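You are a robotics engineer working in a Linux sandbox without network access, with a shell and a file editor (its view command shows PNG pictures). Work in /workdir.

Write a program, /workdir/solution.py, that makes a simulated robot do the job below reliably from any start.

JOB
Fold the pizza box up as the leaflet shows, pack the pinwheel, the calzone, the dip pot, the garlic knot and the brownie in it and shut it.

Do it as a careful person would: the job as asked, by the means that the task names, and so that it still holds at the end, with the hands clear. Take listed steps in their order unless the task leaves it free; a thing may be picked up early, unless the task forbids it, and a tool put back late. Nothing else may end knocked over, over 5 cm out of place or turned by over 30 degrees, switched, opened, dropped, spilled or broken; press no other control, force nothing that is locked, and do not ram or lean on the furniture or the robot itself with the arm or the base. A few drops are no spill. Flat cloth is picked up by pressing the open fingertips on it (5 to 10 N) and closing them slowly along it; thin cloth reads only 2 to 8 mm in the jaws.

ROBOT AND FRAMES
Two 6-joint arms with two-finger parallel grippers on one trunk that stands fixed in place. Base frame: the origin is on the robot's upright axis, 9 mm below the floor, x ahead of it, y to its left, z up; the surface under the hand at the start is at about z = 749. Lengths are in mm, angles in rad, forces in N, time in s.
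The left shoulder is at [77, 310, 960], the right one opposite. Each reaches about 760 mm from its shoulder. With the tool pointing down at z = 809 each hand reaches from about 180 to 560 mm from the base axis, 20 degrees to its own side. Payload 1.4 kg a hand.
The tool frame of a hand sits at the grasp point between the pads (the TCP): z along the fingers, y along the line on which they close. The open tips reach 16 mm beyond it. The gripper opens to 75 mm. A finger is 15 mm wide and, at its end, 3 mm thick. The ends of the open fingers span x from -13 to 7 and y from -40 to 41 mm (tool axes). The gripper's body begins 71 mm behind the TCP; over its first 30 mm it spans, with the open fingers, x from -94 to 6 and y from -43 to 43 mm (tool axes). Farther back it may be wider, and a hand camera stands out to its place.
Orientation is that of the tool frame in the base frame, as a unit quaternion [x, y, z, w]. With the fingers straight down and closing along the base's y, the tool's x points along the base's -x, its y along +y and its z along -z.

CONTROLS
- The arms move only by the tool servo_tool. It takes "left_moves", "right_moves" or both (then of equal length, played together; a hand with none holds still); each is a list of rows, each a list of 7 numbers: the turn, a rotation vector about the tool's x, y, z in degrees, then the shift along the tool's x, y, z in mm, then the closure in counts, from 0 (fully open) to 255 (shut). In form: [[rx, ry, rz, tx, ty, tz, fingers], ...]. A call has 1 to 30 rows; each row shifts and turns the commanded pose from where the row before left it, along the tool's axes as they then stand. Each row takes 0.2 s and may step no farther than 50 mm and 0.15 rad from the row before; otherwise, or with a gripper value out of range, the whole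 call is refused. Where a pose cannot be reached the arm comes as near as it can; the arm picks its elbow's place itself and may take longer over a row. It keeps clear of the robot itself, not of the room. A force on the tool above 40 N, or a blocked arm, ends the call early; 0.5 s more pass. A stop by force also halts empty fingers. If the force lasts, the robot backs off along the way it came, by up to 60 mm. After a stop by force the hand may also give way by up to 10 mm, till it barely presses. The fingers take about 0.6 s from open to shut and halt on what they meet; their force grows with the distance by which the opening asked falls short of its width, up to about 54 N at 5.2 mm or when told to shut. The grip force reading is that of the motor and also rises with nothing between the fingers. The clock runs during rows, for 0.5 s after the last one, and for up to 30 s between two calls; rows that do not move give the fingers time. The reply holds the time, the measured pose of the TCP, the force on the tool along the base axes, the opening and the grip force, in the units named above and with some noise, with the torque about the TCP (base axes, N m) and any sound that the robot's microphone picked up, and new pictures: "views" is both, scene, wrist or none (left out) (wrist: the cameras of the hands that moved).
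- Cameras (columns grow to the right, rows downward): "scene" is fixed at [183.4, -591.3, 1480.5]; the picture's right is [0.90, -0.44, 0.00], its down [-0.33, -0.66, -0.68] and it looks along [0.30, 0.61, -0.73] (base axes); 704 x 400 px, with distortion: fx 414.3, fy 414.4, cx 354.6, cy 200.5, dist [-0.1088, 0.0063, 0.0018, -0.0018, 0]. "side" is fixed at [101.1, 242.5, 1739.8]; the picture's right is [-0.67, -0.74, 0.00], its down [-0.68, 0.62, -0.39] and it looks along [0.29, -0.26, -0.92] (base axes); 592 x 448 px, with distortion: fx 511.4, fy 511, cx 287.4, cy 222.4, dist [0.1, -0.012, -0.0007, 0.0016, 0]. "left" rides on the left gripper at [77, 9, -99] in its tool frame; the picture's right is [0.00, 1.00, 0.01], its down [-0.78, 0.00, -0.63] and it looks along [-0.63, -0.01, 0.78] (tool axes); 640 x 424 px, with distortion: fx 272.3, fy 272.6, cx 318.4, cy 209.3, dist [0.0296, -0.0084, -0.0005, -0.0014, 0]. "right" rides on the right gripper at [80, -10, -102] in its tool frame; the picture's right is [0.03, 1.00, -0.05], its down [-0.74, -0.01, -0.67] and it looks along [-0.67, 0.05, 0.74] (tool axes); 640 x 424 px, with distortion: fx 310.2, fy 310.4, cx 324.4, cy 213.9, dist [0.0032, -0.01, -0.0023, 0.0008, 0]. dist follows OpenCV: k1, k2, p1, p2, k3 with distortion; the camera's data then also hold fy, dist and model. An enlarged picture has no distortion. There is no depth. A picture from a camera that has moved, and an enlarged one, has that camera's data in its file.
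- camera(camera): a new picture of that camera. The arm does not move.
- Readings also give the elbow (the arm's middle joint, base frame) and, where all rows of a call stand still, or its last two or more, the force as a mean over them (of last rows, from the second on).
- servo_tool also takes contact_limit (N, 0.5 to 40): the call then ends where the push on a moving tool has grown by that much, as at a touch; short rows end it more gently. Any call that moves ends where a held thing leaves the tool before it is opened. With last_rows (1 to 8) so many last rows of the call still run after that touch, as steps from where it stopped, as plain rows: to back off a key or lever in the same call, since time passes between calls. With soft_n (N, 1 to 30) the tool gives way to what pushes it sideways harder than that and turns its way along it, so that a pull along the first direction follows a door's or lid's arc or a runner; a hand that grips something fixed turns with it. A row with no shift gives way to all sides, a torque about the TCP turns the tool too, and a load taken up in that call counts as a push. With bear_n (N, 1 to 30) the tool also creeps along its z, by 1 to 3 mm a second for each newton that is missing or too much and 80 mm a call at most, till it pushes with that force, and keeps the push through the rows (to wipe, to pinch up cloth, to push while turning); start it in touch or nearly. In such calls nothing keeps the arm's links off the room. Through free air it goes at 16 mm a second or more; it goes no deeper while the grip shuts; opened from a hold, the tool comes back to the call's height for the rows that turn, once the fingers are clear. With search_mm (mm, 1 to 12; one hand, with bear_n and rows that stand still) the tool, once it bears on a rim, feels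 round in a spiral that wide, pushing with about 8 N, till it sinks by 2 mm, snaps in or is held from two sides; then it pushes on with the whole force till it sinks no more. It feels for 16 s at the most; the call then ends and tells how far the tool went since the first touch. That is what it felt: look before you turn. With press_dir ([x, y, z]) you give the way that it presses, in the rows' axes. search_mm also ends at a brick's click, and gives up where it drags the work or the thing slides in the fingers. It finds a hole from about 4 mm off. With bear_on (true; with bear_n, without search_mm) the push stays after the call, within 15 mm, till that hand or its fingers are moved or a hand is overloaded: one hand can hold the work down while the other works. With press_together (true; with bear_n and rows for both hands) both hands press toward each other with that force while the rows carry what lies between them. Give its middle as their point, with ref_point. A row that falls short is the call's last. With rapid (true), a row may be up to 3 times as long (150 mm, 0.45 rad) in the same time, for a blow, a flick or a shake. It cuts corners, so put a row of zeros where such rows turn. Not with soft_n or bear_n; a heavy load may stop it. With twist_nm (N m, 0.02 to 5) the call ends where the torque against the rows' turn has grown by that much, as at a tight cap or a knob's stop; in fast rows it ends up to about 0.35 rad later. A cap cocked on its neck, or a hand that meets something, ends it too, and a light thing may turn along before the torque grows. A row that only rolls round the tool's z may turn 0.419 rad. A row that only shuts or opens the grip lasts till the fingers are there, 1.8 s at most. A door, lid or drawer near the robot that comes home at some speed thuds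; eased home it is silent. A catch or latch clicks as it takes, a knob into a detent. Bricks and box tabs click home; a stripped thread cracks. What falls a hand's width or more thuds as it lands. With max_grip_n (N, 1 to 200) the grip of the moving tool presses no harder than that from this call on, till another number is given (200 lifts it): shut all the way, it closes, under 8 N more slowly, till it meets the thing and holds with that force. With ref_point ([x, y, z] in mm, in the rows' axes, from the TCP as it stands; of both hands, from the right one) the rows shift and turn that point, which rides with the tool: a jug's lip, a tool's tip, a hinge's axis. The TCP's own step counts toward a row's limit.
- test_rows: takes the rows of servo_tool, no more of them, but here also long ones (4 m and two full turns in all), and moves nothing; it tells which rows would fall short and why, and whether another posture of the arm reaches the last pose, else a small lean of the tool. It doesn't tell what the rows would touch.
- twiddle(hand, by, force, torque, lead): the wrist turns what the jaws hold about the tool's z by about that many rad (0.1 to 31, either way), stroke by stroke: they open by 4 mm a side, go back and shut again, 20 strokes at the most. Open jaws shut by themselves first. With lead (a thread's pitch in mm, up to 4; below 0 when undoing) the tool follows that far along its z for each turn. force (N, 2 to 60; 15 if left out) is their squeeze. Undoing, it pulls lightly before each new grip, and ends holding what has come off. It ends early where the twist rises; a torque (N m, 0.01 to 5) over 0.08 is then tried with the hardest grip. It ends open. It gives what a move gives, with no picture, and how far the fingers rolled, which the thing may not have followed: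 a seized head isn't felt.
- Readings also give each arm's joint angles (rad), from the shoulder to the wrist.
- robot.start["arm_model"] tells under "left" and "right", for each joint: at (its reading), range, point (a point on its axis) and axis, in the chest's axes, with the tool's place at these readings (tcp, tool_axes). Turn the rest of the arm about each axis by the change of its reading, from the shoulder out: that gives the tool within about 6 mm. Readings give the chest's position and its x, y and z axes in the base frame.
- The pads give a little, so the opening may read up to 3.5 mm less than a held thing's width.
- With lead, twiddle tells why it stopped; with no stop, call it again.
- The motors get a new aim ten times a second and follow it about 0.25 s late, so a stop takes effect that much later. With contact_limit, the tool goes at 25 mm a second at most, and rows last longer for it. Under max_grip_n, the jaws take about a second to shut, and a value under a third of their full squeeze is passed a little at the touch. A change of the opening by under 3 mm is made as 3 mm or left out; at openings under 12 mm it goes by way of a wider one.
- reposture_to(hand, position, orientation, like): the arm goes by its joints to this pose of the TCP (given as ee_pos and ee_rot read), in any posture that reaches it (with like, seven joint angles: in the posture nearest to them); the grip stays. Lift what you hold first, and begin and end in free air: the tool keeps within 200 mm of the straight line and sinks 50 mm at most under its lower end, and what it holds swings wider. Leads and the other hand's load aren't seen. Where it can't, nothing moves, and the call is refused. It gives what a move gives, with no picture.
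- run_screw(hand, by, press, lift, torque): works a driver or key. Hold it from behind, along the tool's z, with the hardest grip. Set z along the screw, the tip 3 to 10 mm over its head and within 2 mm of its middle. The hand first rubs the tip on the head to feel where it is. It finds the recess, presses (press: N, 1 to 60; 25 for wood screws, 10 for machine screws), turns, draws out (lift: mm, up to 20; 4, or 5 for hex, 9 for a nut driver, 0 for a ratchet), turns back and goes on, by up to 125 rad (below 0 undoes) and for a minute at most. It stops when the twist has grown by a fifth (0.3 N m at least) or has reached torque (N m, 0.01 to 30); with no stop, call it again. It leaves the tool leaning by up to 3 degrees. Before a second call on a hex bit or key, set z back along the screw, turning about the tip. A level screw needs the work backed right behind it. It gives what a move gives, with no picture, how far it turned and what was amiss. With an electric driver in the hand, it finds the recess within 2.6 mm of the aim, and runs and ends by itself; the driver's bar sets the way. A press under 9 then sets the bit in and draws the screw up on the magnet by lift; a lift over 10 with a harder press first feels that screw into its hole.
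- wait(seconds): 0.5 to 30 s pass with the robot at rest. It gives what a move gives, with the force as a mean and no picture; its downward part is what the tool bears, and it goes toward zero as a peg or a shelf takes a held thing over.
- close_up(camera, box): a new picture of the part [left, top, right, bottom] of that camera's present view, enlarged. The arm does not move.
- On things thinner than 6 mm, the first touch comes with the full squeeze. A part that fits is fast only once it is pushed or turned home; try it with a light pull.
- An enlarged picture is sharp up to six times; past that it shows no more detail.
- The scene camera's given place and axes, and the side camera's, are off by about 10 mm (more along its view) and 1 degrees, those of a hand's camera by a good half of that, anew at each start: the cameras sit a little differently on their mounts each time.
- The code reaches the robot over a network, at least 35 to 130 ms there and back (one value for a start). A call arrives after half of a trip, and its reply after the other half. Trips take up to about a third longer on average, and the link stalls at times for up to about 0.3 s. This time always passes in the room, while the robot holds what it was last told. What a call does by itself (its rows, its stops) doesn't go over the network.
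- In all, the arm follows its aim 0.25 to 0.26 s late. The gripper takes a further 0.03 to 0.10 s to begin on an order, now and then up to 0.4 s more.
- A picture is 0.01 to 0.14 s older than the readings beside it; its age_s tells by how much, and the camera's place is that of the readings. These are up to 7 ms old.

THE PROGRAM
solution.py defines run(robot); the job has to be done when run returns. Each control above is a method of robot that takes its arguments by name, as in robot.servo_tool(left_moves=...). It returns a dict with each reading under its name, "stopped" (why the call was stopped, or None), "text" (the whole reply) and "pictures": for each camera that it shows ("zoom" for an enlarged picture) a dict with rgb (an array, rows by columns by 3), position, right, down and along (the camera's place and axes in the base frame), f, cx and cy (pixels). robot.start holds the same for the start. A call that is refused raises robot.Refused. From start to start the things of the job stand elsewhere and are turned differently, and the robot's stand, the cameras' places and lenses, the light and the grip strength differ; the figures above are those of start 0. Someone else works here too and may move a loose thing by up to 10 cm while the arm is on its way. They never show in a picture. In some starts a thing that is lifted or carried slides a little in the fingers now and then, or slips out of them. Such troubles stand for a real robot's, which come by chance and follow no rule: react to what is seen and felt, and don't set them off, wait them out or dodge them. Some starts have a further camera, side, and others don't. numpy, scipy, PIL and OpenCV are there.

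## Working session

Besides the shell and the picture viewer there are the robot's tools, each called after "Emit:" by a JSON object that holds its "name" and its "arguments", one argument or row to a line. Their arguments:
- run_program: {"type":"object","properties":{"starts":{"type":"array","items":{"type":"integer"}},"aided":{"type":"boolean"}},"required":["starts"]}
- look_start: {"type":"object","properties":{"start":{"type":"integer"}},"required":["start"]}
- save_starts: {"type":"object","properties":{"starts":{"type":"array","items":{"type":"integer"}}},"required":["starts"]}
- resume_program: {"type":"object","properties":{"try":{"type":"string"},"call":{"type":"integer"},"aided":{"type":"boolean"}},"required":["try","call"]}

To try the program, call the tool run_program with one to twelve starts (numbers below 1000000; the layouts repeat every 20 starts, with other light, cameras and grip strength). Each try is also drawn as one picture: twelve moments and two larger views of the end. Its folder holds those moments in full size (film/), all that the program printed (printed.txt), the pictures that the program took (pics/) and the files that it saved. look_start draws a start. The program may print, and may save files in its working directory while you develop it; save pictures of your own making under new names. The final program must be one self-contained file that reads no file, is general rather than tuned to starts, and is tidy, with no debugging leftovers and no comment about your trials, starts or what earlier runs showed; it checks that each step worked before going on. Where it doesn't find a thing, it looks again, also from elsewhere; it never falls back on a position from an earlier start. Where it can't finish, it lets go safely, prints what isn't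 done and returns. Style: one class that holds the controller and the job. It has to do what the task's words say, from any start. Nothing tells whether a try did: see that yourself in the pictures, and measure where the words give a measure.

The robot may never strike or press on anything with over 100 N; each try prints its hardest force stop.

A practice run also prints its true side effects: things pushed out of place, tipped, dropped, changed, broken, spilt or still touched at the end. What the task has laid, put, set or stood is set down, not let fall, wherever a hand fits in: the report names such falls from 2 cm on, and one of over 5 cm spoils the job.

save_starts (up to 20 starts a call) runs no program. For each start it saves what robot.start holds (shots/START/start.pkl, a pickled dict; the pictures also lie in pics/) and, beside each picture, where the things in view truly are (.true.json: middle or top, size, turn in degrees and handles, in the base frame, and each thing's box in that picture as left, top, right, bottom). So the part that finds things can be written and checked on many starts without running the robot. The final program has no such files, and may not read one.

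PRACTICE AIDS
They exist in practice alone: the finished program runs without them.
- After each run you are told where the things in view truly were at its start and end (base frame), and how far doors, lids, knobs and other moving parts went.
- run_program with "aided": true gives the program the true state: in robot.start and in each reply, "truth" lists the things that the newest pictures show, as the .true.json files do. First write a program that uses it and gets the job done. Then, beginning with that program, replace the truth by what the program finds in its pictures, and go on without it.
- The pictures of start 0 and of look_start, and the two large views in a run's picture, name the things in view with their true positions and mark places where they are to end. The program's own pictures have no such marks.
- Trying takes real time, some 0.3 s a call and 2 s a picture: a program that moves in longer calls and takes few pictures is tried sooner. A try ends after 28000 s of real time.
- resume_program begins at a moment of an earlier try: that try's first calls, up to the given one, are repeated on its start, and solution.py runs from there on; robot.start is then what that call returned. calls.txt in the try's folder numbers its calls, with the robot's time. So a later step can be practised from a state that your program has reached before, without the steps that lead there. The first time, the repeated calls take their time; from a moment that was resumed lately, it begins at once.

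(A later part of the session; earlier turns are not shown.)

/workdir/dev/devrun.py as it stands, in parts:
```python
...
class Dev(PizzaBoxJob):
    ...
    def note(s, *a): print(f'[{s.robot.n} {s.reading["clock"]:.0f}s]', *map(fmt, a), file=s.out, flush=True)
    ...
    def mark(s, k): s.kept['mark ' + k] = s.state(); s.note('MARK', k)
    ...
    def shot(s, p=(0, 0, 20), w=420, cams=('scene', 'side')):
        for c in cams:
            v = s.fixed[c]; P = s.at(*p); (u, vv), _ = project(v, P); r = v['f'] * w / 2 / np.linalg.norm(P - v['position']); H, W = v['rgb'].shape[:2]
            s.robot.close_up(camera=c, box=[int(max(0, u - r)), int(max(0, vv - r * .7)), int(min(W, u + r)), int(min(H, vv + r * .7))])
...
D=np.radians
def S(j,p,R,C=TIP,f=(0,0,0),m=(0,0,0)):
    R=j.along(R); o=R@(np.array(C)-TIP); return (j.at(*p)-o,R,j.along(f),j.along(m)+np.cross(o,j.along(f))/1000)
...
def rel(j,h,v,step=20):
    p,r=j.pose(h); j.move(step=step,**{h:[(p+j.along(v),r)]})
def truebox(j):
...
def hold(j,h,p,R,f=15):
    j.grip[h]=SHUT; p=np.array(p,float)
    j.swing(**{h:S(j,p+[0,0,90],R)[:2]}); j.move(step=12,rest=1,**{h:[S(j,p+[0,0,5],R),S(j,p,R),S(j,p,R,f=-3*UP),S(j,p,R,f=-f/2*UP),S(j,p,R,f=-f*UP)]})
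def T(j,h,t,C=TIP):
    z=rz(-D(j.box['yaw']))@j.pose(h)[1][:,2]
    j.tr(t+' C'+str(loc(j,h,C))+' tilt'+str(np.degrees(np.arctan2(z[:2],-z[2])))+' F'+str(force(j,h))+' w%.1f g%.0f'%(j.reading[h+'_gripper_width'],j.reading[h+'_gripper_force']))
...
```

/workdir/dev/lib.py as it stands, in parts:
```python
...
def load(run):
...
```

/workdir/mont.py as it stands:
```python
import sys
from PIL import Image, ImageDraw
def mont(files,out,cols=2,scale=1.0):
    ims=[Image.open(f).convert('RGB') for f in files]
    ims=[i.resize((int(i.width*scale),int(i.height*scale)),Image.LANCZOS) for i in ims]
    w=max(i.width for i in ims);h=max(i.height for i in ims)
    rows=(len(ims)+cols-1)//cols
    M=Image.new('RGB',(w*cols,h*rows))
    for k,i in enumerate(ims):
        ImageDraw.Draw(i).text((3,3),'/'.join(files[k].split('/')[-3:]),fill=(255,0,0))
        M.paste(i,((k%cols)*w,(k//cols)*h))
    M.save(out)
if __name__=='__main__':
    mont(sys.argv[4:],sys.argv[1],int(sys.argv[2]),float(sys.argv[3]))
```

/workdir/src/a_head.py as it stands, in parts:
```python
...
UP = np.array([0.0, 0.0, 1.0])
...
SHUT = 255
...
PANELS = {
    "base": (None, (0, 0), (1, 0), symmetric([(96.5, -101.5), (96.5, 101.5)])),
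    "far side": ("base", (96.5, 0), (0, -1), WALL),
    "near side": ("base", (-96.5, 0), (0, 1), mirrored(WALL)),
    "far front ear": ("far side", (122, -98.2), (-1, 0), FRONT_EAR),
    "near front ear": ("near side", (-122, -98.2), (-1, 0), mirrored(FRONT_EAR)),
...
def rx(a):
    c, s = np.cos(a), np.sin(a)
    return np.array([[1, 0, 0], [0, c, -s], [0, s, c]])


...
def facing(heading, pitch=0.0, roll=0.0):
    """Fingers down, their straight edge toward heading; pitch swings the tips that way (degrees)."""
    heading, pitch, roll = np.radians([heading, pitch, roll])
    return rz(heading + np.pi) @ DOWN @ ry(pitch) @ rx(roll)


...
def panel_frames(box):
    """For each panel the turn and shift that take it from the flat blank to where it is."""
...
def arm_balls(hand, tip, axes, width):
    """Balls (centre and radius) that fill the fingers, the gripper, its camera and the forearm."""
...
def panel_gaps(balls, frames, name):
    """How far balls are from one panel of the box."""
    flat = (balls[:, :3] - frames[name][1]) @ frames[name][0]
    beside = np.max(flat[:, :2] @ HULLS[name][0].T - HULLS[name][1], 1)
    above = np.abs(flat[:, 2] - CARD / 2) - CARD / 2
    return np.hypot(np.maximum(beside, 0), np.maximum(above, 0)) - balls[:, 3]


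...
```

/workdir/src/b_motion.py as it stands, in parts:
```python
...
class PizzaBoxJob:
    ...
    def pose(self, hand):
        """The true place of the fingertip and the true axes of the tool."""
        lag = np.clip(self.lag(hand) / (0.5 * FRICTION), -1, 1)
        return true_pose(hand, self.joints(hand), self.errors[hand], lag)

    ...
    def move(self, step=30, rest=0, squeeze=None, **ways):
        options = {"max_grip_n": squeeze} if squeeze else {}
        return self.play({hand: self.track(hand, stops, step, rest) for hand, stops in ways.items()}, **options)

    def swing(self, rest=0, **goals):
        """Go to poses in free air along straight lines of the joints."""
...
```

```bash
cd /workdir && cat dev/devrun.py dev/prim.py dev/x3.py build.py last.sh
```

```text
import pickle, time, base64, zlib, traceback, copy
np.set_printoptions(precision=1, suppress=True, linewidth=220)
TRUE = {'left side':'near side','right side':'far side','left front ear':'near front ear','right front ear':'far front ear','left back ear':'near back ear','right back ear':'far back ear','front wall':'front wall','wall top':'wall top','inner wall':'inner wall','back wall':'back wall','lid':'lid','left lid wing':'near wing','right lid wing':'far wing','lid flap':'flap'}
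def strip(o):
    if isinstance(o, dict): return {k: (np.zeros(v.shape[:2]+(0,), np.uint8) if k == 'rgb' else strip(v)) for k, v in o.items()}
    if isinstance(o, (list, tuple)): return type(o)(strip(v) for v in o)
    return copy.deepcopy(o)
def fmt(v):
    if isinstance(v, (float, np.floating)): return '%.2f' % v if abs(v) < 10 else '%.1f' % v
    if isinstance(v, dict): return '{' + ', '.join(f'{k}: {fmt(x)}' for k, x in v.items()) + '}'
    if isinstance(v, (list, tuple)): return '[' + ', '.join(fmt(x) for x in v) + ']'
    return str(v)
class Tap:
    def __init__(s, robot):
        s.r = robot; s.start = robot.start; s.Refused = robot.Refused; s.n = 0; s.log = []; s.truth = {}; s.job = None
    def __getattr__(s, name):
        f = getattr(s.r, name)
        def g(**k):
            r = f(**k); s.n += 1
            if name == 'test_rows': return r
            for t in r.get('truth') or []: s.truth[t['name']] = {**t, 'n': s.n}
            s.log.append({**strip(r), 'n': s.n, 'call': name, 'state': s.job.state() if r.get('pictures') else None, 'cmd': dict(s.job.command)})
            extra = [l for l in r['text'].split('\n') if name == 'servo_tool' and not l.startswith(('clock', 'left_', 'right_', 'chest', 'left joints', 'right joints', 'stops so far'))]
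            if r.get('stopped') or extra: s.job.note('!!', r.get('stopped'), extra)
            return r
        return g
class Dev(PizzaBoxJob):
    def __init__(s, robot):
        t = Tap(robot); t.job = s; s.kept = {}; s.out = open('notes.txt', 'w')
        super().__init__(t)
        if STATE:
            st = pickle.loads(zlib.decompress(base64.b64decode(STATE))); t.n = st.pop('n'); s.__dict__.update(st)
    def state(s): return {**strip({k: v for k, v in s.__dict__.items() if k not in ('robot', 'kept', 'out')}), 'n': s.robot.n}
    def note(s, *a): print(f'[{s.robot.n} {s.reading["clock"]:.0f}s]', *map(fmt, a), file=s.out, flush=True)
    def keep(s, k, v): s.kept[k] = strip(v)
    def mark(s, k): s.kept['mark ' + k] = s.state(); s.note('MARK', k)
    def local(s, h): return rz(-np.radians(s.box['yaw'])) @ (s.pose(h)[0] - s.at(0, 0, 0))
    def tr(s, tag='', pic=False):
        if pic: s.shot()
        T = s.robot.truth; n = s.robot.n
        if 'pizza box' not in T: return
        b = T['pizza box']; short = lambda k: ''.join(w[0] for w in k.split()) if k not in ('front wall', 'lid', 'flap') else k.split()[0]
        s.note(tag, 'hh%d' % ball_gap(*[arm_balls(h, *s.pose(h), s.reading[h + '_gripper_width']) for h in SIDE]), 'T', *['%d' % v for v in b['centre']], 'yaw %d' % b['yaw'], ('tilt %s' % b['tilt']) if b.get('tilt') else '', '?' if b['n'] != n else '',
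               ' '.join('%s=%.1f%s' % (short(v), T['pizza box ' + k]['now'], '' if T['pizza box ' + k]['n'] == n else '?') for k, v in TRUE.items() if 'pizza box ' + k in T and abs(T['pizza box ' + k]['now']) > .15))
    def shot(s, p=(0, 0, 20), w=420, cams=('scene', 'side')):
        for c in cams:
            v = s.fixed[c]; P = s.at(*p); (u, vv), _ = project(v, P); r = v['f'] * w / 2 / np.linalg.norm(P - v['position']); H, W = v['rgb'].shape[:2]
            s.robot.close_up(camera=c, box=[int(max(0, u - r)), int(max(0, vv - r * .7)), int(min(W, u + r)), int(min(H, vv + r * .7))])
def run(robot):
    j = Dev(robot)
    try: experiment(j)
    except Exception: j.note('\n'.join([l for l in traceback.format_exc().split('\n') if '^^' not in l and not l.startswith('  File')][2:]))
    pickle.dump(j.robot.log, open('log.pkl', 'wb')); pickle.dump(j.kept, open('kept.pkl', 'wb'))
def force(j,h):
    q=j.joints(h); tip,_,P,A=chain(h,q); J=np.cross(A,tip-P)/1000; w=1/(FRICTION*STIFFNESS)
    return rz(-np.radians(j.box['yaw']))@np.linalg.lstsq(J*w[:,None],-(j.lag(h)+j.bias[h])*STIFFNESS*w,rcond=None)[0]
D=np.radians
def S(j,p,R,C=TIP,f=(0,0,0),m=(0,0,0)):
    R=j.along(R); o=R@(np.array(C)-TIP); return (j.at(*p)-o,R,j.along(f),j.along(m)+np.cross(o,j.along(f))/1000)
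def loc(j,h,C=TIP):
    p,r=j.pose(h); return rz(-np.radians(j.box['yaw']))@(p+r@(np.array(C)-TIP)-j.at(0,0,0))
def rel(j,h,v,step=20):
    p,r=j.pose(h); j.move(step=step,**{h:[(p+j.along(v),r)]})
def truebox(j):
    T=j.robot.truth
    if not T: j.look('side')
    n=T['pizza box']['n']; A=[[0,0]]; B=[T['pizza box']['centre'][:2]]
    for k,v in TRUE.items():
        t=T.get('pizza box '+k)
        if t: j.box[v]=t['now']
        if t and t['n']==n and PANELS[v][0]=='base': A.append(PANELS[v][1]); B.append(t['pivot'][:2])
    a=np.array(A)@[1,1j]; b=np.array(B)@[1,1j]; y=np.angle(np.vdot(a-a.mean(),b-b.mean())+2000*np.exp(1j*D(T['pizza box']['yaw']))); c=b.mean()-a.mean()*np.exp(1j*y)
    t=np.array([c.real,c.imag,np.degrees(y)])
    if not hasattr(j,'off'): j.off=np.array([j.box[k] for k in ('x','y','yaw')])-t
    j.box.update(zip(('x','y','yaw'),t+j.off))
def hold(j,h,p,R,f=15):
    j.grip[h]=SHUT; p=np.array(p,float)
    j.swing(**{h:S(j,p+[0,0,90],R)[:2]}); j.move(step=12,rest=1,**{h:[S(j,p+[0,0,5],R),S(j,p,R),S(j,p,R,f=-3*UP),S(j,p,R,f=-f/2*UP),S(j,p,R,f=-f*UP)]})
def T(j,h,t,C=TIP):
    z=rz(-D(j.box['yaw']))@j.pose(h)[1][:,2]
    j.tr(t+' C'+str(loc(j,h,C))+' tilt'+str(np.degrees(np.arctan2(z[:2],-z[2])))+' F'+str(force(j,h))+' w%.1f g%.0f'%(j.reading[h+'_gripper_width'],j.reading[h+'_gripper_force']))
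def follow(j,h,stops,C=TIP,tag='',cap=14,gain=.7,step=5,load=None,holder=None):
    load=np.zeros(3) if load is None else load
    for p,R,f,m in stops:
        o=R@(np.array(C)-TIP); k={h:[(p,R,f+load,m+np.cross(o,load)/1000)]}
        if holder: k[OTHER[h]]=[(*holder[:2],holder[2]-(f+load)*[.7,.7,0])]
        j.move(step=step,**k)
        p1,R1=j.pose(h); e=p+o-p1-R1@(np.array(C)-TIP); tip,_,P,A=chain(h,j.joints(h)); J=np.cross(A,tip+o-P)
        load=load+gain*np.linalg.solve(J.T@(J/STIFFNESS[:,None])/1000,e); load*=min(1,cap/np.linalg.norm(load))
        if tag: B=rz(-D(j.box['yaw'])); j.tr(tag+' C'+str(loc(j,h,C))+' e'+str(B@e)+' F'+str(B@(f+load))+' w%.1f'%j.reading[h+'_gripper_width'])
    return load
def pinch(j,h,heading,H,out,L,top=36,N=23,G=20,M=.1):
    H=np.array(H,float); out=np.array(out,float); ax=np.cross(out,UP); R0=facing(heading); s=np.sign(R0[:,1]@out)
    B=(1.5,37.5*s,16); A=(1.5,-37.5*s,16); Rr=lambda a:turned(ax*D(a))@R0; E=H+L*out
    j.grip[h]=0
    j.swing(**{h:S(j,E+10*out+[0,0,90],Rr(-4),B)[:2]})
    j.move(step=10,rest=1,**{h:[S(j,E+10*out+[0,0,5],Rr(-4),B),S(j,E+10*out,Rr(-4),B,-UP)]}); T(j,h,'down',B)
    PA=E-68*out+3*UP
    j.move(step=3,rest=1,**{h:[S(j,PA,Rr(-2.3),A,-N*UP*k,-ax*.075*5) for k in (.2,.4,.7,1)]}); T(j,h,'press',B)
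    j.grip[h]=SHUT
    j.move(step=3,rest=3,squeeze=G,**{h:[S(j,PA,Rr(-2.3),A,-N*UP,-ax*.075*6)]}); T(j,h,'shut'); a=j.reading[h+'_gripper_width']-L; W=[]
    for z in np.linspace(6,top,6):
        v=np.array([a+L*np.cos(D(z))+1*np.sin(D(z)),L*np.sin(D(z))-1.5-np.cos(D(z))]); w=np.linalg.norm(v); psi=np.degrees(np.arctan2(v[1],v[0])); A=(1.5,-w/2*s,16)
        W.append(S(j,PA,Rr(psi),A,-N*UP,ax*M*min(1,z/30)))
    j.move(step=12,**{h:W}); T(j,h,'up',A)
    j.grip[h]=0; j.move(step=12,squeeze=200,**{h:[S(j,PA,Rr(psi),A,-UP*f) for f in (12,4,0)]+[S(j,PA+60*UP,Rr(psi/2),A)]}); T(j,h,'off')
def push(j,h,R,C,H,out,a0,a1,k=.15,L=50.8,holder=None):
    H=np.array(H,float)+1.5*UP; out=np.array(out,float); rest=a0
    def P(z):
        d=out*np.cos(D(z))+UP*np.sin(D(z)); t=-out*np.sin(D(z))+UP*np.cos(D(z))
        p=H+L*d-UP*min(14,L*d[2]) if z<90 else H+(L-14)*d
        f=k*min(1,(z-rest)/max(10,.8*rest))/np.interp(z,[80,100],[L,L-14])*1000*t-np.interp(z,[30,60],[4,0])*d
        return S(j,p-1.5*t,R,C,f)
    j.grip[h]=0; p=P(a0)[0]+j.along(8*out); j.swing(**{h:(p+70*UP,j.along(R))}); j.move(step=12,**{h:[(p,j.along(R))]})
    follow(j,h,[P(a) for a in [*np.linspace(a0,a1,int((a1-a0)/12)+2),a1]],C,'push',holder=holder)
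    j.move(step=12,**{h:[P(a)[:2] for a in np.linspace(a1,.45*a1,5)]}); rel(j,h,(0,0,40)); T(j,h,'off')
def ear(j,h,name,top,r=38,dip=24,pitch=0,first=0):
    truebox(j); sx=1 if 'far' in name else -1; sy=1 if 'back' in name else -1
    w=sx*sy; d0=90*sy; H=np.array([96.5*sx,98.2*sy,50-dip])
    lean=sx*45*np.cos(D(j.box[name.split()[0]+' side']))
    def P(a,dz=0,m=0,x=0):
        d=d0+w*a; hd=d if sx>0 else d+180
        return S(j,H+r*np.array([np.cos(D(d)),np.sin(D(d)),0])+[lean*max(0,1-(a-first)/30 if a else 1),0,dz],facing(hd+w*x,pitch),m=m*w*UP)
    j.grip[h]=60; j.swing(**{h:P(0,60,0,first)[:2]}); j.move(step=12,rest=1,**{h:[P(0,0,0,first)]}); T(j,h,'in')
    j.grip[h]=SHUT; j.move(rest=6,squeeze=25,**{h:[P(0,0,0,first)]}); T(j,h,'shut')
    for a0,a1 in ((first,top),):
        j.move(step=12,rest=1,**{h:[P(a,2,.03) for a in np.linspace(a0,a1,26)]}); T(j,h,'to %d'%a1)
    j.move(step=12,**{h:[P(a,2) for a in np.linspace(top,85,10)]})
    j.grip[h]=170; j.move(step=12,squeeze=200,**{h:[P(85,2),P(85,4),P(85,60)]}); T(j,h,'off')
def experiment(j):
    ear(j,'right','far front ear',165); j.mark('front ears')
    rel(j,'left',(0,20,90)); j.park('left'); truebox(j); hold(j,'right',(-20,-55,3),rx(D(25))@facing(180),15)
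    ear(j,'left','near back ear',170,first=30); ear(j,'left','far back ear',170); j.shot(); j.mark('ears')
"""build.py EXP [RUN MARK]: dev build.  build.py final: the final program."""
import sys,glob,pickle,base64,zlib,re
src=''.join(open(f).read() for f in sorted(glob.glob('/workdir/src/*.py')))
if sys.argv[1]=='final':
    src=''.join(l for l in src.splitlines(True) if not re.match(r'\s*self\.(note|keep|mark|tr|shot)\(',l))
else:
    st=''
    if len(sys.argv)>2:
        d=glob.glob(f'/workdir/runs/{sys.argv[2]}*')[0]; k=pickle.load(open(d+'/kept.pkl','rb'))['mark '+sys.argv[3]]
        print('resume',d.split('/')[-1],'call',k['n']); st=base64.b64encode(zlib.compress(pickle.dumps(k))).decode()
    src+=f'\nSTATE={st!r}\n'+open('/workdir/dev/devrun.py').read()+open('/workdir/dev/prim.py').read()+open(f'/workdir/dev/{sys.argv[1]}.py').read()
compile(src,'solution.py','exec'); open('/workdir/solution.py','w').write(src)
#!/bin/bash
# last.sh [n pics] [cols] [scale]: notes of the newest run, montage of its last pictures in pics/m.png
d=$(ls -d /workdir/runs/*/ | sort | tail -1); echo $d; cat $d/notes.txt | sed "s, L \[.*\] T , T ," | cut -c1-${W:-260}
[ -n "$1" ] && python3 /workdir/mont.py /workdir/pics/m.png ${2:-2} ${3:-0.7} $(ls $d/pics/*${K:-zoom}.png | sort -V | tail -$1)
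```

```bash
cd /workdir && ./last.sh 2 2 1.0 | tail -20; ls runs/023_start7 runs/023_start7/pics | head -40; ls start0/pics; cat dev/x1.py dev/x2.py dev/x4.py
```

```text
/workdir/runs/023_start7/
[282 368s] in C[ 109.4 -134.5   22.4] tilt[-0.5 -0. ] F[ 0.8 -1.2 -4. ] w57.0 g0 hh82 T 390 -82 740 yaw 6   ns=81.5 fs=68.6 nfe=85.7 nbe=-10.5
[284 370s] shut C[ 107.7 -134.1   31.9] tilt[-1.2  0.2] F[ 0.3 -0.   2.4] w6.3 g10 hh93 T 390 -82 740 yaw 6   ns=81.5 fs=76.9 nfe=85.7 ffe=-1.7 nbe=-10.5
[286 377s] to 165 C[ 78.8 -69.8  31.8] tilt[ 0.3 -2.1] F[ 3.5  1.9 -1.1] w5.4 g27 hh18 T 391 -83 740 yaw 4   ns=81.5 fs=89.3 nfe=85.7 ffe=146.5 nbe=-10.5
[290 384s] off C[  62.4 -103.7   86.7] tilt[0.9 0.2] F[-0.4 -0.5  6.9] w25.5 g0 hh114 T 391 -83 740 yaw 4   ns=81.5 fs=68.8 nfe=85.7 ffe=81.2 nbe=-10.5
[290 384s] MARK front ears
[302 402s] in C[-103.2  136.4   25.9] tilt[-0.3  0. ] F[ 0.4 -1.4 -8.5] w57.3 g0 hh142 T 388 -77 740 yaw 4   ns=81.4 fs=69.1? nfe=85.7 ffe=77.8 nbe=-10.5
[304 405s] shut C[-85.5 132.1  27.8] tilt[ 3.7 -1. ] F[-1.9  0.2  1.7] w2.7 g29 hh136 T 386 -77 740 yaw 5   ns=84.6 fs=69.1? nfe=85.7 ffe=75.6 nbe=28.8 front=0.2 bw=-0.4
[306 411s] to 170 C[-88.9  58.   26. ] tilt[ 0.1 -1. ] F[ 0.5 -0.7  2.4] w3.0 g27 hh29 T 386 -77 740 yaw 5   ns=87.9 fs=69.5 nfe=85.7 ffe=75.2 nbe=164.3 front=0.4
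[310 418s] off C[-60.8  99.4  83.2] tilt[ 0.1 -0.2] F[0.6 0.6 8.9] w25.5 g0 hh106 T 386 -77 740 yaw 5   ns=81.8 fs=69.6 nfe=85.7 ffe=75.1 nbe=87.2 front=0.4
[314 424s] in C[109.4 134.3  26. ] tilt[-0. -0.] F[ 0.6  0.6 -5.6] w57.3 g0 hh96 T 386 -77 740 yaw 5   ns=81.8 fs=69.6? nfe=85.7 ffe=75.0 nbe=87.2? front=0.4
[316 426s] shut C[ 99.4 134.   27.8] tilt[-2.4  0.4] F[ 2.   1.7 -3.3] w2.7 g34 hh98 T 386 -77 740 yaw 5   ns=81.8 fs=69.6? nfe=85.7 ffe=73.2 nbe=87.2? fbe=-0.6 front=0.4
[318 433s] to 170 C[63.8 79.  28.7] tilt[-2.5  4.8] F[ 6.1 -4.1 -1.5] w6.9 g28 hh53 T 397 -86 740 yaw 20   ns=81.6 fs=86.7 nfe=85.6 ffe=73.2 nbe=87.2? fbe=132.2
[322 440s] off C[ 60.3 102.4  84. ] tilt[ 0.3 -0.1] F[0.2 0.9 6.7] w25.5 g0 hh139 T 397 -86 740 yaw 20   ns=81.6 fs=68.2 nfe=85.6 ffe=73.2 nbe=87.2? fbe=74.0
[324 440s] MARK ears
runs/023_start7:
calls.txt
film
film.png
kept.pkl
log.pkl
notes.txt
pics
printed.txt
solution.py

runs/023_start7/pics:
321_side.json
321_side.png
370_zoom.json
370_zoom.png
371_zoom.json
371_zoom.png
000_left.json
000_left.png
000_right.json
000_right.png
000_scene.json
000_scene.png
000_side.json
000_side.png
def experiment(j):
    if not STATE: j.calibrate(); j.mark('cal')
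    j.grip={'left':SHUT,'right':0}
    RL=j.along(rx(np.radians(-42))@facing(180,0,0)); RR=j.along(ry(np.radians(6))@facing(270,-25)); F=RR[:,1]*37.5*np.sign(RR[0,1])
    j.swing(left=(j.at(0,30,60),RL),right=(j.at(152,-60,60)-F,RR),rest=2); j.tr('above')
    j.move(step=10,rest=2,left=[(j.at(0,30,10),RL)],right=[(j.at(152,-60,10)-F,RR)]); j.tr('low')
    j.move(step=5,rest=2,left=[(j.at(0,30,3),RL),(j.at(0,30,3),RL,-2*UP)],right=[(j.at(152,-60,3)-F,RR),(j.at(152,-60,3)-F,RR,-1*UP)]); j.tr('touch')
    j.move(step=5,rest=2,left=[(j.at(0,30,3),RL,-18*UP)]); j.tr('press'); j.mark('press')
    j.note(j.reading['left_contact_force'],j.reading['right_contact_force'])
    for f in (2,3,4,5,6):
        j.move(step=3,rest=2,right=[(j.at(147.3,-60,3)-F,RR,j.along([-f,0,-1]))]); j.tr('push %d'%f)
    j.look('right')
    for a in np.radians([5,10,20,30,45,60]):
        d=np.array([np.cos(a),0,np.sin(a)])
        j.move(step=3,rest=1,right=[(j.at(*([96.5,-60,3]+50.8*d))-F,RR,j.along(-4*d))]); j.tr('arc %d'%np.degrees(a))
    j.shot((100,-70,30),300); j.look('right'); j.mark('up')
def force(j,h):
    q=j.joints(h); tip,_,P,A=chain(h,q); J=np.cross(A,tip-P)/1000; w=1/(FRICTION*STIFFNESS)
    return rz(-np.radians(j.box['yaw']))@np.linalg.lstsq(J*w[:,None],-(j.lag(h)+j.bias[h])*STIFFNESS*w,rcond=None)[0]
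def experiment(j):
    RR=j.along(ry(np.radians(10))@facing(270,-20)); F=RR[:,1]*37.5*np.sign(RR[0,1])
    for f in (4,7,9):
        j.move(step=3,rest=1,right=[(j.at(147.3,-60,2)-F,RR,j.along([-f,0,-2]))]); j.tr('push %d'%f); j.note(force(j,'right'),j.reading['right_contact_force'])
    for aa in ([10,20],[30,40],[50,60],[70,80]):
        w=[]
        for a in np.radians(aa):
            d=np.array([np.cos(a),0,np.sin(a)]); w.append((j.at(*([96.5,-60,2]+50.8*d))-F,RR,j.along(-8*d+1.5*np.cross(d,[0,1,0]))))
        j.move(step=5,rest=0,right=w); j.tr('arc %d'%np.degrees(a)); j.note(force(j,'right'),j.reading['right_contact_force'])
    j.shot((100,-70,30),300); j.look('right'); j.mark('up')
import re
def rows_of(start,poses):
    out=[]; p0,r0=start
    for p1,r1 in poses:
        out.append([*map(float,np.degrees(turn_of(r0.T@r1))),*map(float,r0.T@(p1-r1@TIP-p0)+TIP),0]); p0,r0=p1,r1
    return out
def experiment(j):
    rng=np.random.default_rng(1); D=[]; t0=time.time()
    def probe(h,p,R,d,other=None):
        poses=[(p+d*k,R) for k in range(29)]
        poses=[(p*[1,1,0]+[0,0,950],R)]+poses
        k={h+'_moves':rows_of(j.command[h],poses)}
        if other: k[OTHER[h]+'_moves']=rows_of(j.command[OTHER[h]],[other]*30)
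        t=j.robot.r.test_rows(**k)['text']; D.append((h,p,R,d,other,t)); return t
    n=0
    while n<120:
        p=np.array([280,rng.uniform(-420,120),rng.uniform(745,900) if n%3==0 else 750.]); R=facing(rng.uniform(60,330),rng.uniform(-35,35),rng.uniform(-40,40))
        if min(slack(inverse('right',p-[x,0,0],R)) for x in (0,60,130))<0.03 or slack(inverse('right',p*[1,1,0]+[0,0,950],R))<0.03: continue
        t=probe('right',p,R,np.array([-6.,0,0])); n+=1
        if n<5: j.note(t)
    j.note(time.time()-t0); n=0
    while n<250:
        pl=np.array([rng.uniform(250,450),rng.uniform(-80,80),750.]); Rl=rx(-rng.uniform(0,.8))@facing(rng.uniform(30,270),rng.uniform(-20,20),rng.uniform(-15,15))
        p=pl+[rng.uniform(-130,130),-260,rng.uniform(0,60)]; R=rx(rng.uniform(-.2,.6))@facing(rng.uniform(90,330),rng.uniform(-20,20),rng.uniform(-15,15))
        if min(slack(inverse('right',p+[0,x,0],R)) for x in (0,200))<0.03 or slack(inverse('left',pl,Rl))<.03 or slack(inverse('right',p*[1,1,0]+[0,0,950],R))<0.03: continue
        t=probe('right',p,R,np.array([0,8.,0]),(pl,Rl)); n+=1
        if n<5: j.note(t)
    j.keep('D',D); j.note(time.time()-t0)
```

View /workdir/start0/pics/000_scene.png

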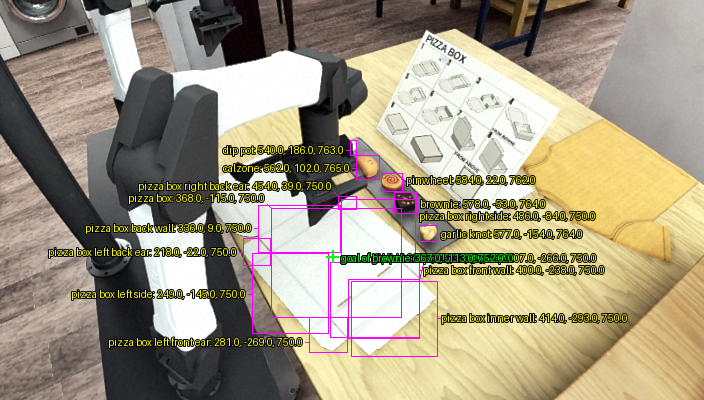

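View /workdir/pics/m.png

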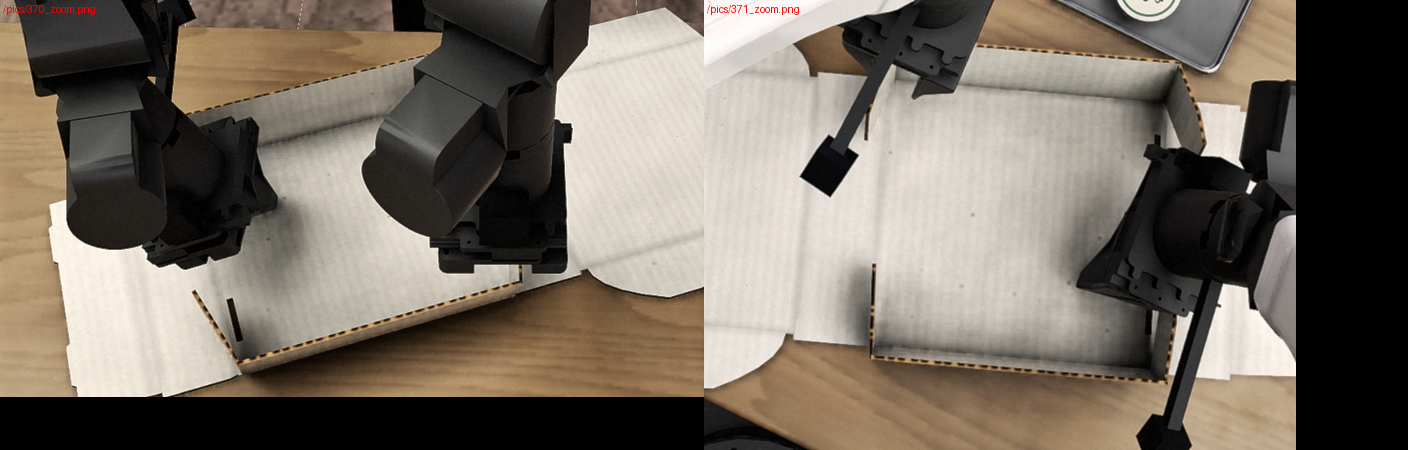

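```bash
cd /workdir && cat dev/lib.py dev/layouts.py; python3 -c "
import json
d=json.load(open('shots/7/pics/000_side.true.json'))
print(json.dumps(d)[:5000])"; ls shots/7 shots/7/pics; ls pics
```

```text
import glob,pickle,json,os,sys
exec(''.join(open(f).read() for f in sorted(glob.glob('/workdir/src/*.py'))))
np.set_printoptions(precision=2,suppress=True,linewidth=200)
PizzaBoxJob.note=lambda s,*a:print(*a)
PizzaBoxJob.keep=PizzaBoxJob.mark=PizzaBoxJob.tr=lambda s,*a,**k:None
class Fake:
    def __init__(s,st): s.start=st
def from_start(n): return PizzaBoxJob(Fake(pickle.load(open(f'/workdir/shots/{n}/start.pkl','rb'))))
def true_start(n):
    return {t['name']:t for f in glob.glob(f'/workdir/shots/{n}/pics/*.true.json') for t in json.load(open(f))['things']}
def rundir(run): return glob.glob(f'/workdir/runs/{run}*')[0]
def kept(run): return pickle.load(open(rundir(run)+'/kept.pkl','rb'))
def from_state(st):
    import copy
    j=PizzaBoxJob.__new__(PizzaBoxJob); j.__dict__.update(copy.deepcopy(st)); return j
def load(run):
    d=rundir(run); log=pickle.load(open(d+'/log.pkl','rb'))
    fs=[f for f in sorted(glob.glob(d+'/pics/*.png'),key=lambda f:int(os.path.basename(f).split('_')[0])) if '/000_' not in f][::-1]
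    for e in log[::-1]:
        for k,p in (e.get('pictures') or {}).items():
            f=next(f for f in fs if f.endswith(k+'.png')); fs.remove(f)
            p['rgb']=cv2.imread(f)[:,:,::-1].copy(); p['file']=f
    return log
exec(open('/workdir/dev/lib.py').read())
S=0.30; W,H=420,230; ims=[]
for n in range(20):
    T=true_start(n); T2=true_start(n+20); T={**T2,**T}; b=T['pizza box']
    im=np.full((H,W,3),255,np.uint8); px=lambda p:np.int32([(W/2-(p[1]-50)*S),H-(p[0])*S])
    R=rz(np.radians(b['yaw']))[:2,:2]
    for k,v in PANELS.items(): cv2.polylines(im,[np.array([px(R@p+b['centre'][:2]) for p in v[3]])],True,(0,0,0),1)
    F=[T[k] for k in ('pinwheel','calzone','dip pot','garlic knot','brownie') if k in T]
    for f in F: cv2.circle(im,tuple(px(f['centre'])),int(f['size'][0]/2*S),(0,120,255),-1)
    t=T.get('baking tray')
    if t:
        r=rz(np.radians(t['yaw']))[:2,:2]; cv2.polylines(im,[np.array([px(r@(np.array(s)*t['size'][:2]/2)+t['centre'][:2]) for s in ((1,1),(1,-1),(-1,-1),(-1,1))])],True,(128,128,128),1)
    for y in (300,-300): cv2.circle(im,tuple(px((60,y))),5,(255,0,0),-1); cv2.circle(im,tuple(px((60,y))),int(500*S),(255,200,200),1)
    cv2.line(im,tuple(px((130,350))),tuple(px((130,-350))),(255,0,0),1); cv2.rectangle(im,(0,0),(W-1,H-1),(0,0,0))
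    cv2.putText(im,'%d: %d %d %d'%(n,*b['centre'][:2],b['yaw']),(4,14),0,0.45,(0,0,200),1); ims.append(im)
    print(n,b['centre'],b['yaw'],t and (t['centre'],t['size'],t['yaw']))
cv2.imwrite('/workdir/pics/m.png',np.vstack([np.hstack(ims[i:i+4]) for i in range(0,20,4)]))
{"time_s": 0.0, "things": [{"name": "pizza box", "centre": [386.0, -83.0, 740.0], "size": [193.0, 203.0, 3.0], "yaw": 7.0, "tilt": 0, "foot_top_z": [738.0, 741.0], "box": [280, 199, 373, 313]}, {"name": "pinwheel", "centre": [600.0, 184.0, 751.0], "size": [52.0, 52.0, 19.0], "yaw": -176.0, "tilt": 0, "foot_top_z": [742.0, 761.0], "box": [256, 107, 279, 130]}, {"name": "pizza box inside", "top": [386.0, -82.0, 741.0], "size": [166.0, 166.0], "yaw": 7.0}, {"name": "calzone", "centre": [612.0, 118.0, 755.0], "size": [79.0, 47.0, 25.0], "yaw": 172.0, "tilt": 0, "foot_top_z": [742.0, 767.0], "box": [278, 107, 309, 140]}, {"name": "dip pot", "centre": [587.0, -102.0, 753.0], "size": [48.0, 48.0, 22.0], "yaw": -140.0, "tilt": 0, "foot_top_z": [742.0, 764.0], "box": [372, 163, 394, 185]}, {"name": "garlic knot", "centre": [599.0, -34.0, 755.0], "size": [39.0, 39.0, 26.0], "yaw": -100.0, "tilt": 0, "foot_top_z": [742.0, 768.0], "box": [348, 148, 366, 165]}, {"name": "brownie", "centre": [594.0, 47.0, 754.0], "size": [44.0, 44.0, 24.0], "yaw": 64.0, "tilt": 0, "foot_top_z": [742.0, 766.0], "box": [307, 130, 335, 160]}, {"name": "pizza box left side", "centre": [265.0, -99.0, 740.0], "moves": "turns", "axis": [-0.13, 0.99, 0.0], "pivot": [290.0, -96.0, 740.0], "now": 0.0, "shut_open": [90.0, 0.0], "box": [273, 283, 370, 336]}, {"name": "pizza box left front ear", "centre": [281.0, -225.0, 740.0], "handles": [[294.0, -246.0, 740.0]], "moves": "turns", "axis": [-0.99, -0.13, 0.0], "pivot": [276.0, -196.0, 740.0], "now":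 -0.0, "shut_open": [90.0, 0.0], "box": [363, 313, 394, 342]}, {"name": "pizza box lid", "centre": [355.0, 164.0, 740.0], "moves": "turns", "axis": [0.99, 0.13, 0.0], "pivot": [367.0, 68.0, 740.0], "now": 0.0, "shut_open": [90.0, 0.0], "box": [172, 191, 283, 275]}, {"name": "pizza box left lid wing", "centre": [243.0, 153.0, 740.0], "handles": [[227.0, 163.0, 740.0]], "moves": "turns", "axis": [-0.13, 0.99, 0.0], "pivot": [263.0, 152.0, 740.0], "now": 0.0, "shut_open": [90.0, 0.0], "box": [175, 248, 255, 286]}, {"name": "pizza box front wall", "centre": [402.0, -210.0, 740.0], "moves": "turns", "axis": [-0.99, -0.13, 0.0], "pivot": [399.0, -184.0, 740.0], "now": -0.0, "shut_open": [90.0, 0.0], "box": [371, 229, 411, 318]}, {"name": "pizza box back wall", "centre": [370.0, 43.0, 740.0], "moves": "turns", "axis": [0.99, 0.13, 0.0], "pivot": [373.0, 17.0, 740.0], "now": -0.0, "shut_open": [90.0, 0.0], "box": [256, 192, 306, 283]}, {"name": "pizza box wall top", "centre": [406.0, -238.0, 740.0], "moves": "turns", "axis": [-0.99, -0.13, 0.0], "pivot": [405.0, -235.0, 740.0], "now": -0.0, "shut_open": [90.0, 0.0]}, {"name": "pizza box left back ear", "centre": [249.0, 27.0, 740.0], "handles": [[256.0, 50.0, 740.0]], "moves": "turns", "axis": [0.99, 0.13, 0.0], "pivot": [252.0, -1.0, 740.0], "now": 0.0, "shut_open": [90.0, 0.0], "box": [249, 277, 281, 306]}, {"name": "pizza box inner wall", "centre": [409.0, -267.0, 740.0], "handles": [[411.0, -284.0, 740.0]], "moves": "turns", "axis": [-0.99, -0.13, 0.0], "pivot": [406.0, -242.0, 740.0], "now": 0.0, "shut_open": [90.0, 0.0], "box": [431, 239, 443, 264]}]}
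shots/7:
pics
start.pkl

shots/7/pics:
000_left.json
000_left.png
000_left.true.json
000_right.json
000_right.png
000_right.true.json
000_scene.json
000_scene.png
000_scene.true.json
000_side.json
000_side.png
000_side.true.json
blank.png
f14.png
f17.png
f20.png
f23.png
f26.png
f29.png
f32.png
f33.png
f34.png
f35.png
f36.png
f37.png
f38.png
f39.png
f4.png
f41.png
f44.png
f47.png
f5.png
f50.png
f53.png
f56.png
f59.png
f60.png
f61.png
f62.png
f63.png
f64.png
f65.png
f66.png
m.png
m1.png
m2.png
m3.png
```

```bash
cd /workdir && cat >> dev/prim.py <<'EOF'
def gaps(j,h):
    b=arm_balls(h,*j.pose(h),j.reading[h+'_gripper_width']); F=panel_frames(j.box)
    g=sorted((panel_gaps(b,F,n).min(),n) for n in PANELS if n!='base')[:3]; j.note(h,'gaps',' '.join('%s %d,'%(n,v) for v,n in g))
def yz(a): return np.array([0,-np.cos(D(a)),np.sin(D(a))])
EOF
cat > dev/x3.py <<'EOF'
def experiment(j):
    rel(j,'right',(0,-20,100)); truebox(j)
    h='right'; R=rx(D(10))@facing(180); C=(1.5,-37.5,15); j.grip[h]=0
    j.swing(right=S(j,(0,-216,80),R,C)[:2])
    hold(j,'left',(-15,25,3),rx(D(-28))@facing(180),20); truebox(j); gaps(j,'left'); j.mark('hold')
    H=np.array([0,-101.5,1.5]); L=106.3
    j.move(step=10,rest=1,right=[S(j,(0,-216,6),R,C),S(j,(0,-216,1),R,C,-2*UP)]); T(j,h,'down',C)
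    j.move(step=3,rest=1,right=[S(j,(0,-207.8,1),R,C,(0,3,-5)),S(j,(0,-207.8,1),R,C,(0,6,-5))]); T(j,h,'push',C)
    for aa in ([5,10,20],[30,40,50]):
        j.move(step=8,right=[S(j,H+L*yz(a),R,C,-4*yz(a)+1*yz(a+90)) for a in aa]); T(j,h,'arc %d'%aa[-1],C)
    j.mark('lift')
    for a in (60,70,80,90):
        j.move(step=8,right=[S(j,H+L*yz(a)-UP*min(12,(a-50)*.6),R,C,1.5*yz(a+90))]); T(j,h,'arc %d'%a,C)
    H2=np.array([0,-101.5,52.6])
    for a in (110,130,150,170,190):
        j.move(step=8,right=[S(j,H2+43*yz(a)-2*yz(a+90),R,C,3.5*yz(a+90))]); T(j,h,'roll %d'%a,C)
    j.shot((0,-100,30),300); j.mark('roll')
    j.move(step=12,right=[S(j,H2+43*yz(a)-2*yz(a+90),R,C) for a in (170,150,130,110,90)]+[S(j,(0,-150,100),R,C),S(j,(0,-150,140),R,C)]); T(j,h,'off',C); j.shot((0,-100,30),300); j.mark('off')
EOF
python3 build.py x3 023 ears
```

```text
resume 023_start7 call 324
```

Emit:
{"name": "resume_program", "arguments": {
  "try": "023_start7",
  "call": 324,
  "aided": true
}}

```text
start 7: the program ran to its end; ended at 474 s after 40 calls; force stops 0; side effects: pizza box is still touched; picture: runs/024_start7/film.png
truly, at the start (base frame, mm): pizza box middle [386.0, -83.0, 740.0], turned 7.0 degrees; pinwheel middle [600.0, 184.0, 751.0], turned -176.0 degrees; pizza box inside top [386.0, -82.0, 741.0], turned 7.0 degrees; calzone middle [612.0, 118.0, 755.0], turned 172.0 degrees; dip pot middle [587.0, -102.0, 753.0], turned -140.0 degrees; garlic knot middle [599.0, -34.0, 755.0], turned -100.0 degrees; brownie middle [594.0, 47.0, 754.0], turned 64.0 degrees; pizza box left side middle [265.0, -99.0, 740.0], turned to 0.0 degrees (shut 90.0, open 0.0); pizza box left front ear middle [281.0, -225.0, 740.0], turned to -0.0 degrees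 (shut 90.0, open 0.0); pizza box lid middle [355.0, 164.0, 740.0], turned to 0.0 degrees (shut 90.0, open 0.0); pizza box left lid wing middle [243.0, 153.0, 740.0], turned to 0.0 degrees (shut 90.0, open 0.0); pizza box front wall middle [402.0, -210.0, 740.0], turned to -0.0 degrees (shut 90.0, open 0.0); pizza box back wall middle [370.0, 43.0, 740.0], turned to -0.0 degrees (shut 90.0, open 0.0); pizza box wall top middle [406.0, -238.0, 740.0], turned to -0.0 degrees (shut 90.0, open 0.0); pizza box left back ear middle [249.0, 27.0, 740.0], turned to 0.0 degrees (shut 90.0, open 0.0); pizza box inner wall middle [409.0, -267.0, 740.0], turned to 0.0 degrees (shut 90.0, open 0.0)
truly, at the end (base frame, mm): pizza box middle [397.0, -88.0, 740.0], turned 20.0 degrees; pinwheel middle [600.0, 184.0, 751.0], turned -176.0 degrees; pizza box inside top [397.0, -86.0, 741.0], turned 20.0 degrees; calzone middle [612.0, 118.0, 755.0], turned 172.0 degrees; dip pot middle [587.0, -102.0, 753.0], turned -140.0 degrees; garlic knot middle [599.0, -34.0, 755.0], turned -100.0 degrees; brownie middle [594.0, 47.0, 754.0], turned 64.0 degrees; pizza box left back ear middle [296.0, -18.0, 769.0], turned to 87.0 degrees (shut 90.0, open 0.0); pizza box left side middle [303.0, -121.0, 765.0], turned to 81.5 degrees (shut 90.0, open 0.0); pizza box back wall middle [355.0, 32.0, 740.0], turned to 0.0 degrees (shut 90.0, open 0.0); pizza box right back ear middle [437.0, 39.0, 773.0], turned to 73.9 degrees (shut 90.0, open 0.0); pizza box right side middle [497.0, -52.0, 763.0], turned to 68.2 degrees (shut 90.0, open 0.0); pizza box right front ear middle [509.0, -161.0, 774.0], turned to 73.2 degrees (shut 90.0, open 0.0); pizza box left front ear middle [364.0, -206.0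, 769.0], turned to 85.6 degrees (shut 90.0, open 0.0); pizza box front wall middle [440.0, -207.0, 740.0], turned to 0.3 degrees (shut 90.0, open 0.0); pizza box wall top middle [450.0, -235.0, 740.0], turned to -0.4 degrees (shut 90.0, open 0.0)
truly, parts that move: pizza box left side turns from 90 (shut) to 0 (open) degrees: 0 at the start, 0 to 89.6 on the way, 81.5 at the end; pizza box left front ear turns from 90 (shut) to 0 (open) degrees: -0 at the start, -0 to 85.7 on the way, 85.6 at the end; pizza box lid turns from 90 (shut) to 0 (open) degrees: 0 at the start, 0 to 0 on the way, 0 at the end; pizza box left lid wing turns from 90 (shut) to 0 (open) degrees: 0 at the start, 0 to 0 on the way, 0 at the end; pizza box front wall turns from 90 (shut) to 0 (open) degrees: -0 at the start, -0 to 11.6 on the way, 0.3 at the end; pizza box back wall turns from 90 (shut) to 0 (open) degrees: -0 at the start, -0.4 to -0 on the way, 0 at the end; pizza box wall top turns from 90 (shut) to 0 (open) degrees: -0 at the start, -0.4 to 7.2 on the way, -0.4 at the end; pizza box left back ear turns from 90 (shut) to 0 (open) degrees: 0 at the start, -10.5 to 164.3 on the way, 87 at the end
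```

```bash
cd /workdir && ./last.sh 4 2 0.9
```

```text
/workdir/runs/024_start7/
[332 450s] left gaps far back ear 1, near back ear 24, far side 37,
[332 450s] MARK hold
[334 453s] down C[  -2.6 -211.9   -0.1] tilt[-0.5 10.3] F[-0.5 -0.4 -7.3] w74.4 g0 hh165 T 397 -87 740 yaw 20   ns=81.6 fs=68.2? nfe=85.6 ffe=73.2 nbe=87.0 fbe=73.9
[336 455s] push C[  -2.1 -206.     0.8] tilt[ 0.1 10.9] F[ 0.7  6.5 -4.3] w75.0 g2 hh161 T 397 -87 740 yaw 20   ns=81.6 fs=68.2? nfe=85.6 ffe=73.2 nbe=87.0 fbe=73.9
[338 457s] arc 20 C[  -2.7 -201.    35. ] tilt[-0.7 10.4] F[0.5 3.3 5.9] w75.0 g1 hh152 T 397 -87 740 yaw 20   ns=81.6 fs=68.2? nfe=85.6 ffe=73.2 nbe=87.0 fbe=73.9 front=11.6 wt=7.2 iw=6.3
[340 459s] arc 50 C[   2.4 -155.2   78. ] tilt[ 0.3 12.8] F[-0.5  0.3  5.6] w74.7 g0 hh101 T 397 -87 740 yaw 20   ns=81.5 fs=68.2? nfe=85.6 ffe=73.2 nbe=87.0 fbe=73.9 front=0.3 wt=-0.4
[340 459s] MARK lift
[342 461s] arc 60 C[  -1.6 -145.2   86. ] tilt[-0.3 11.8] F[-1.1 -0.5  1.8] w74.7 g0 hh89 T 397 -87 740 yaw 20   ns=81.5 fs=68.2 nfe=85.6 ffe=73.2 nbe=87.0 fbe=73.9 front=0.3 wt=-0.4
[344 462s] arc 70 C[  -1.1 -130.4   87.3] tilt[-0.2 11.6] F[ 0.4 -0.1  0.6] w74.7 g0 hh73 T 397 -87 740 yaw 20   ns=81.5 fs=68.2 nfe=85.6 ffe=73.2 nbe=87.0 fbe=73.9 front=0.3 wt=-0.4
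[346 463s] arc 80 C[   3.1 -114.    95.5] tilt[ 0.5 11.5] F[-0.4 -0.4  4. ] w74.7 g0 hh57 T 397 -87 740 yaw 20   ns=81.5 fs=68.2 nfe=85.6 ffe=73.2 nbe=87.0 fbe=73.9 front=0.3 wt=-0.4
[348 464s] arc 90 C[ -1.2 -94.4  94.1] tilt[-0.4 11.5] F[ 0.5  0.2 -0.4] w74.7 g0 hh37 T 397 -87 740 yaw 20   ns=81.5 fs=68.2 nfe=85.6 ffe=73.2 nbe=87.0 fbe=73.9 front=0.3 wt=-0.4
[350 465s] roll 110 C[ -2.3 -76.7  90.9] tilt[-0.5 11.7] F[ 0.3  1.3 -1.6] w74.7 g0 hh19 T 397 -87 740 yaw 20   ns=81.5 fs=68.2 nfe=85.6 ffe=73.2 nbe=87.0 fbe=73.9 front=0.3 wt=-0.4
[352 466s] roll 130 C[ -5.  -63.1  79.6] tilt[-1.1 11.6] F[ 0.   1.1 -4. ] w74.7 g0 hh8 T 397 -88 740 yaw 20   ns=81.5 fs=68.2 nfe=85.6 ffe=73.2 nbe=87.0 fbe=73.9 front=0.3 wt=-0.4
[354 467s] roll 150 C[  0.1 -58.5  69. ] tilt[-0.3 11.8] F[ 0.1  1.  -4.7] w74.7 g0 hh8 T 397 -88 740 yaw 20   ns=81.5 fs=68.2 nfe=85.6 ffe=73.2 nbe=87.0 fbe=73.9 front=0.3 wt=-0.4
[356 468s] roll 170 C[ -4.9 -57.   49.9] tilt[-1.4 10.8] F[-0.2  0.8 -5.8] w74.7 g0 hh17 T 397 -88 740 yaw 20   ns=81.5 fs=68.2 nfe=85.6 ffe=73.2 nbe=87.0 fbe=73.9 front=0.3 wt=-0.4
[358 469s] roll 190 C[ -1.2 -59.4  42.9] tilt[0.  9.8] F[ 0.3 -0.5 -1.8] w74.7 g0 hh16 T 397 -88 740 yaw 20   ns=81.5 fs=68.2 nfe=85.6 ffe=73.2 nbe=87.0 fbe=73.9 front=0.3 wt=-0.4
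[360 469s] MARK roll
[362 474s] off C[   3.3 -148.4  139.7] tilt[0.8 9.9] F[-0.5 -1.9  7.1] w74.7 g0 hh95 T 397 -88 740 yaw 20   ns=81.5 fs=68.2 nfe=85.6 ffe=73.2 nbe=87.0 fbe=73.9 front=0.3 wt=-0.4
[364 474s] MARK off
```

```bash
cd /workdir && cat > dev/x3.py <<'EOF'
def experiment(j):
    rel(j,'left',(0,20,100)); truebox(j)
    h='right'; R=rx(D(35))@facing(180); C=(1.5,-37.5,15); j.grip[h]=0
    RL=facing(90,-20); G=np.array([-101,30,28.]); j.grip['left']=60
    j.swing(left=S(j,G+70*UP,RL)[:2],right=S(j,(0,-225,30),R,C)[:2]); j.move(step=12,rest=1,left=[S(j,G,RL)],right=[S(j,(0,-225,1),R,C)])
    j.grip['left']=SHUT; j.move(rest=3,left=[S(j,G,RL)]); T(j,'left','grip')
    j.move(step=8,rest=1,left=[S(j,G+25*UP,RL)]); T(j,'left','lift'); j.shot((0,-100,30),400,('scene',))
    H=np.array([0,-101.5,1.5]); L=106.3
    j.move(step=8,rest=1,right=[S(j,(0,-197,1),R,C)]); T(j,h,'under',C); j.shot((0,-100,30),400,('scene',))
    j.move(step=8,rest=1,right=[S(j,H+(L-14)*yz(15),R,C)],left=[S(j,G,RL),S(j,G,RL,f=-10*UP)]); T(j,h,'arc 15',C)
    for aa in ([30,45],[60,75,88]):
        j.move(step=10,right=[S(j,H+(L-14)*yz(a),R,C,1.5*yz(a+90)) for a in aa]); T(j,h,'arc %d'%aa[-1],C)
    j.move(step=15,right=[S(j,H+(L-14)*yz(a),R,C) for a in (75,60,45)]+[S(j,(0,-220,60),R,C)]); T(j,h,'off',C)
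    j.grip['left']=60; j.move(step=15,left=[S(j,G,RL),S(j,G,RL),S(j,G+70*UP,RL)]); truebox(j)
    hold(j,'left',(-25,15,3),rx(D(-25))@facing(180),20); truebox(j); gaps(j,'left'); j.mark('hold')
    C=(1.5,39,16); R=rx(D(10))@facing(180)
    j.move(step=20,right=[S(j,(0,-195,62),R,C)]); T(j,h,'ready',C)
    for a in (60,75,90):
        j.move(step=8,right=[S(j,H+L*yz(a)-UP*14-[0,4,0],R,C,1.5*yz(a+90))]); T(j,h,'arc %d'%a,C)
    H2=np.array([0,-101.5,52.6])
    for a in (110,130,150,170,190):
        j.move(step=8,right=[S(j,H2+41*yz(a)-3*yz(a+90),R,C,3.5*yz(a+90))]); T(j,h,'roll %d'%a,C)
    j.shot((0,-100,30),300); j.mark('roll')
EOF
python3 build.py x3 024 hold
```

```text
resume 024_start7 call 332
```

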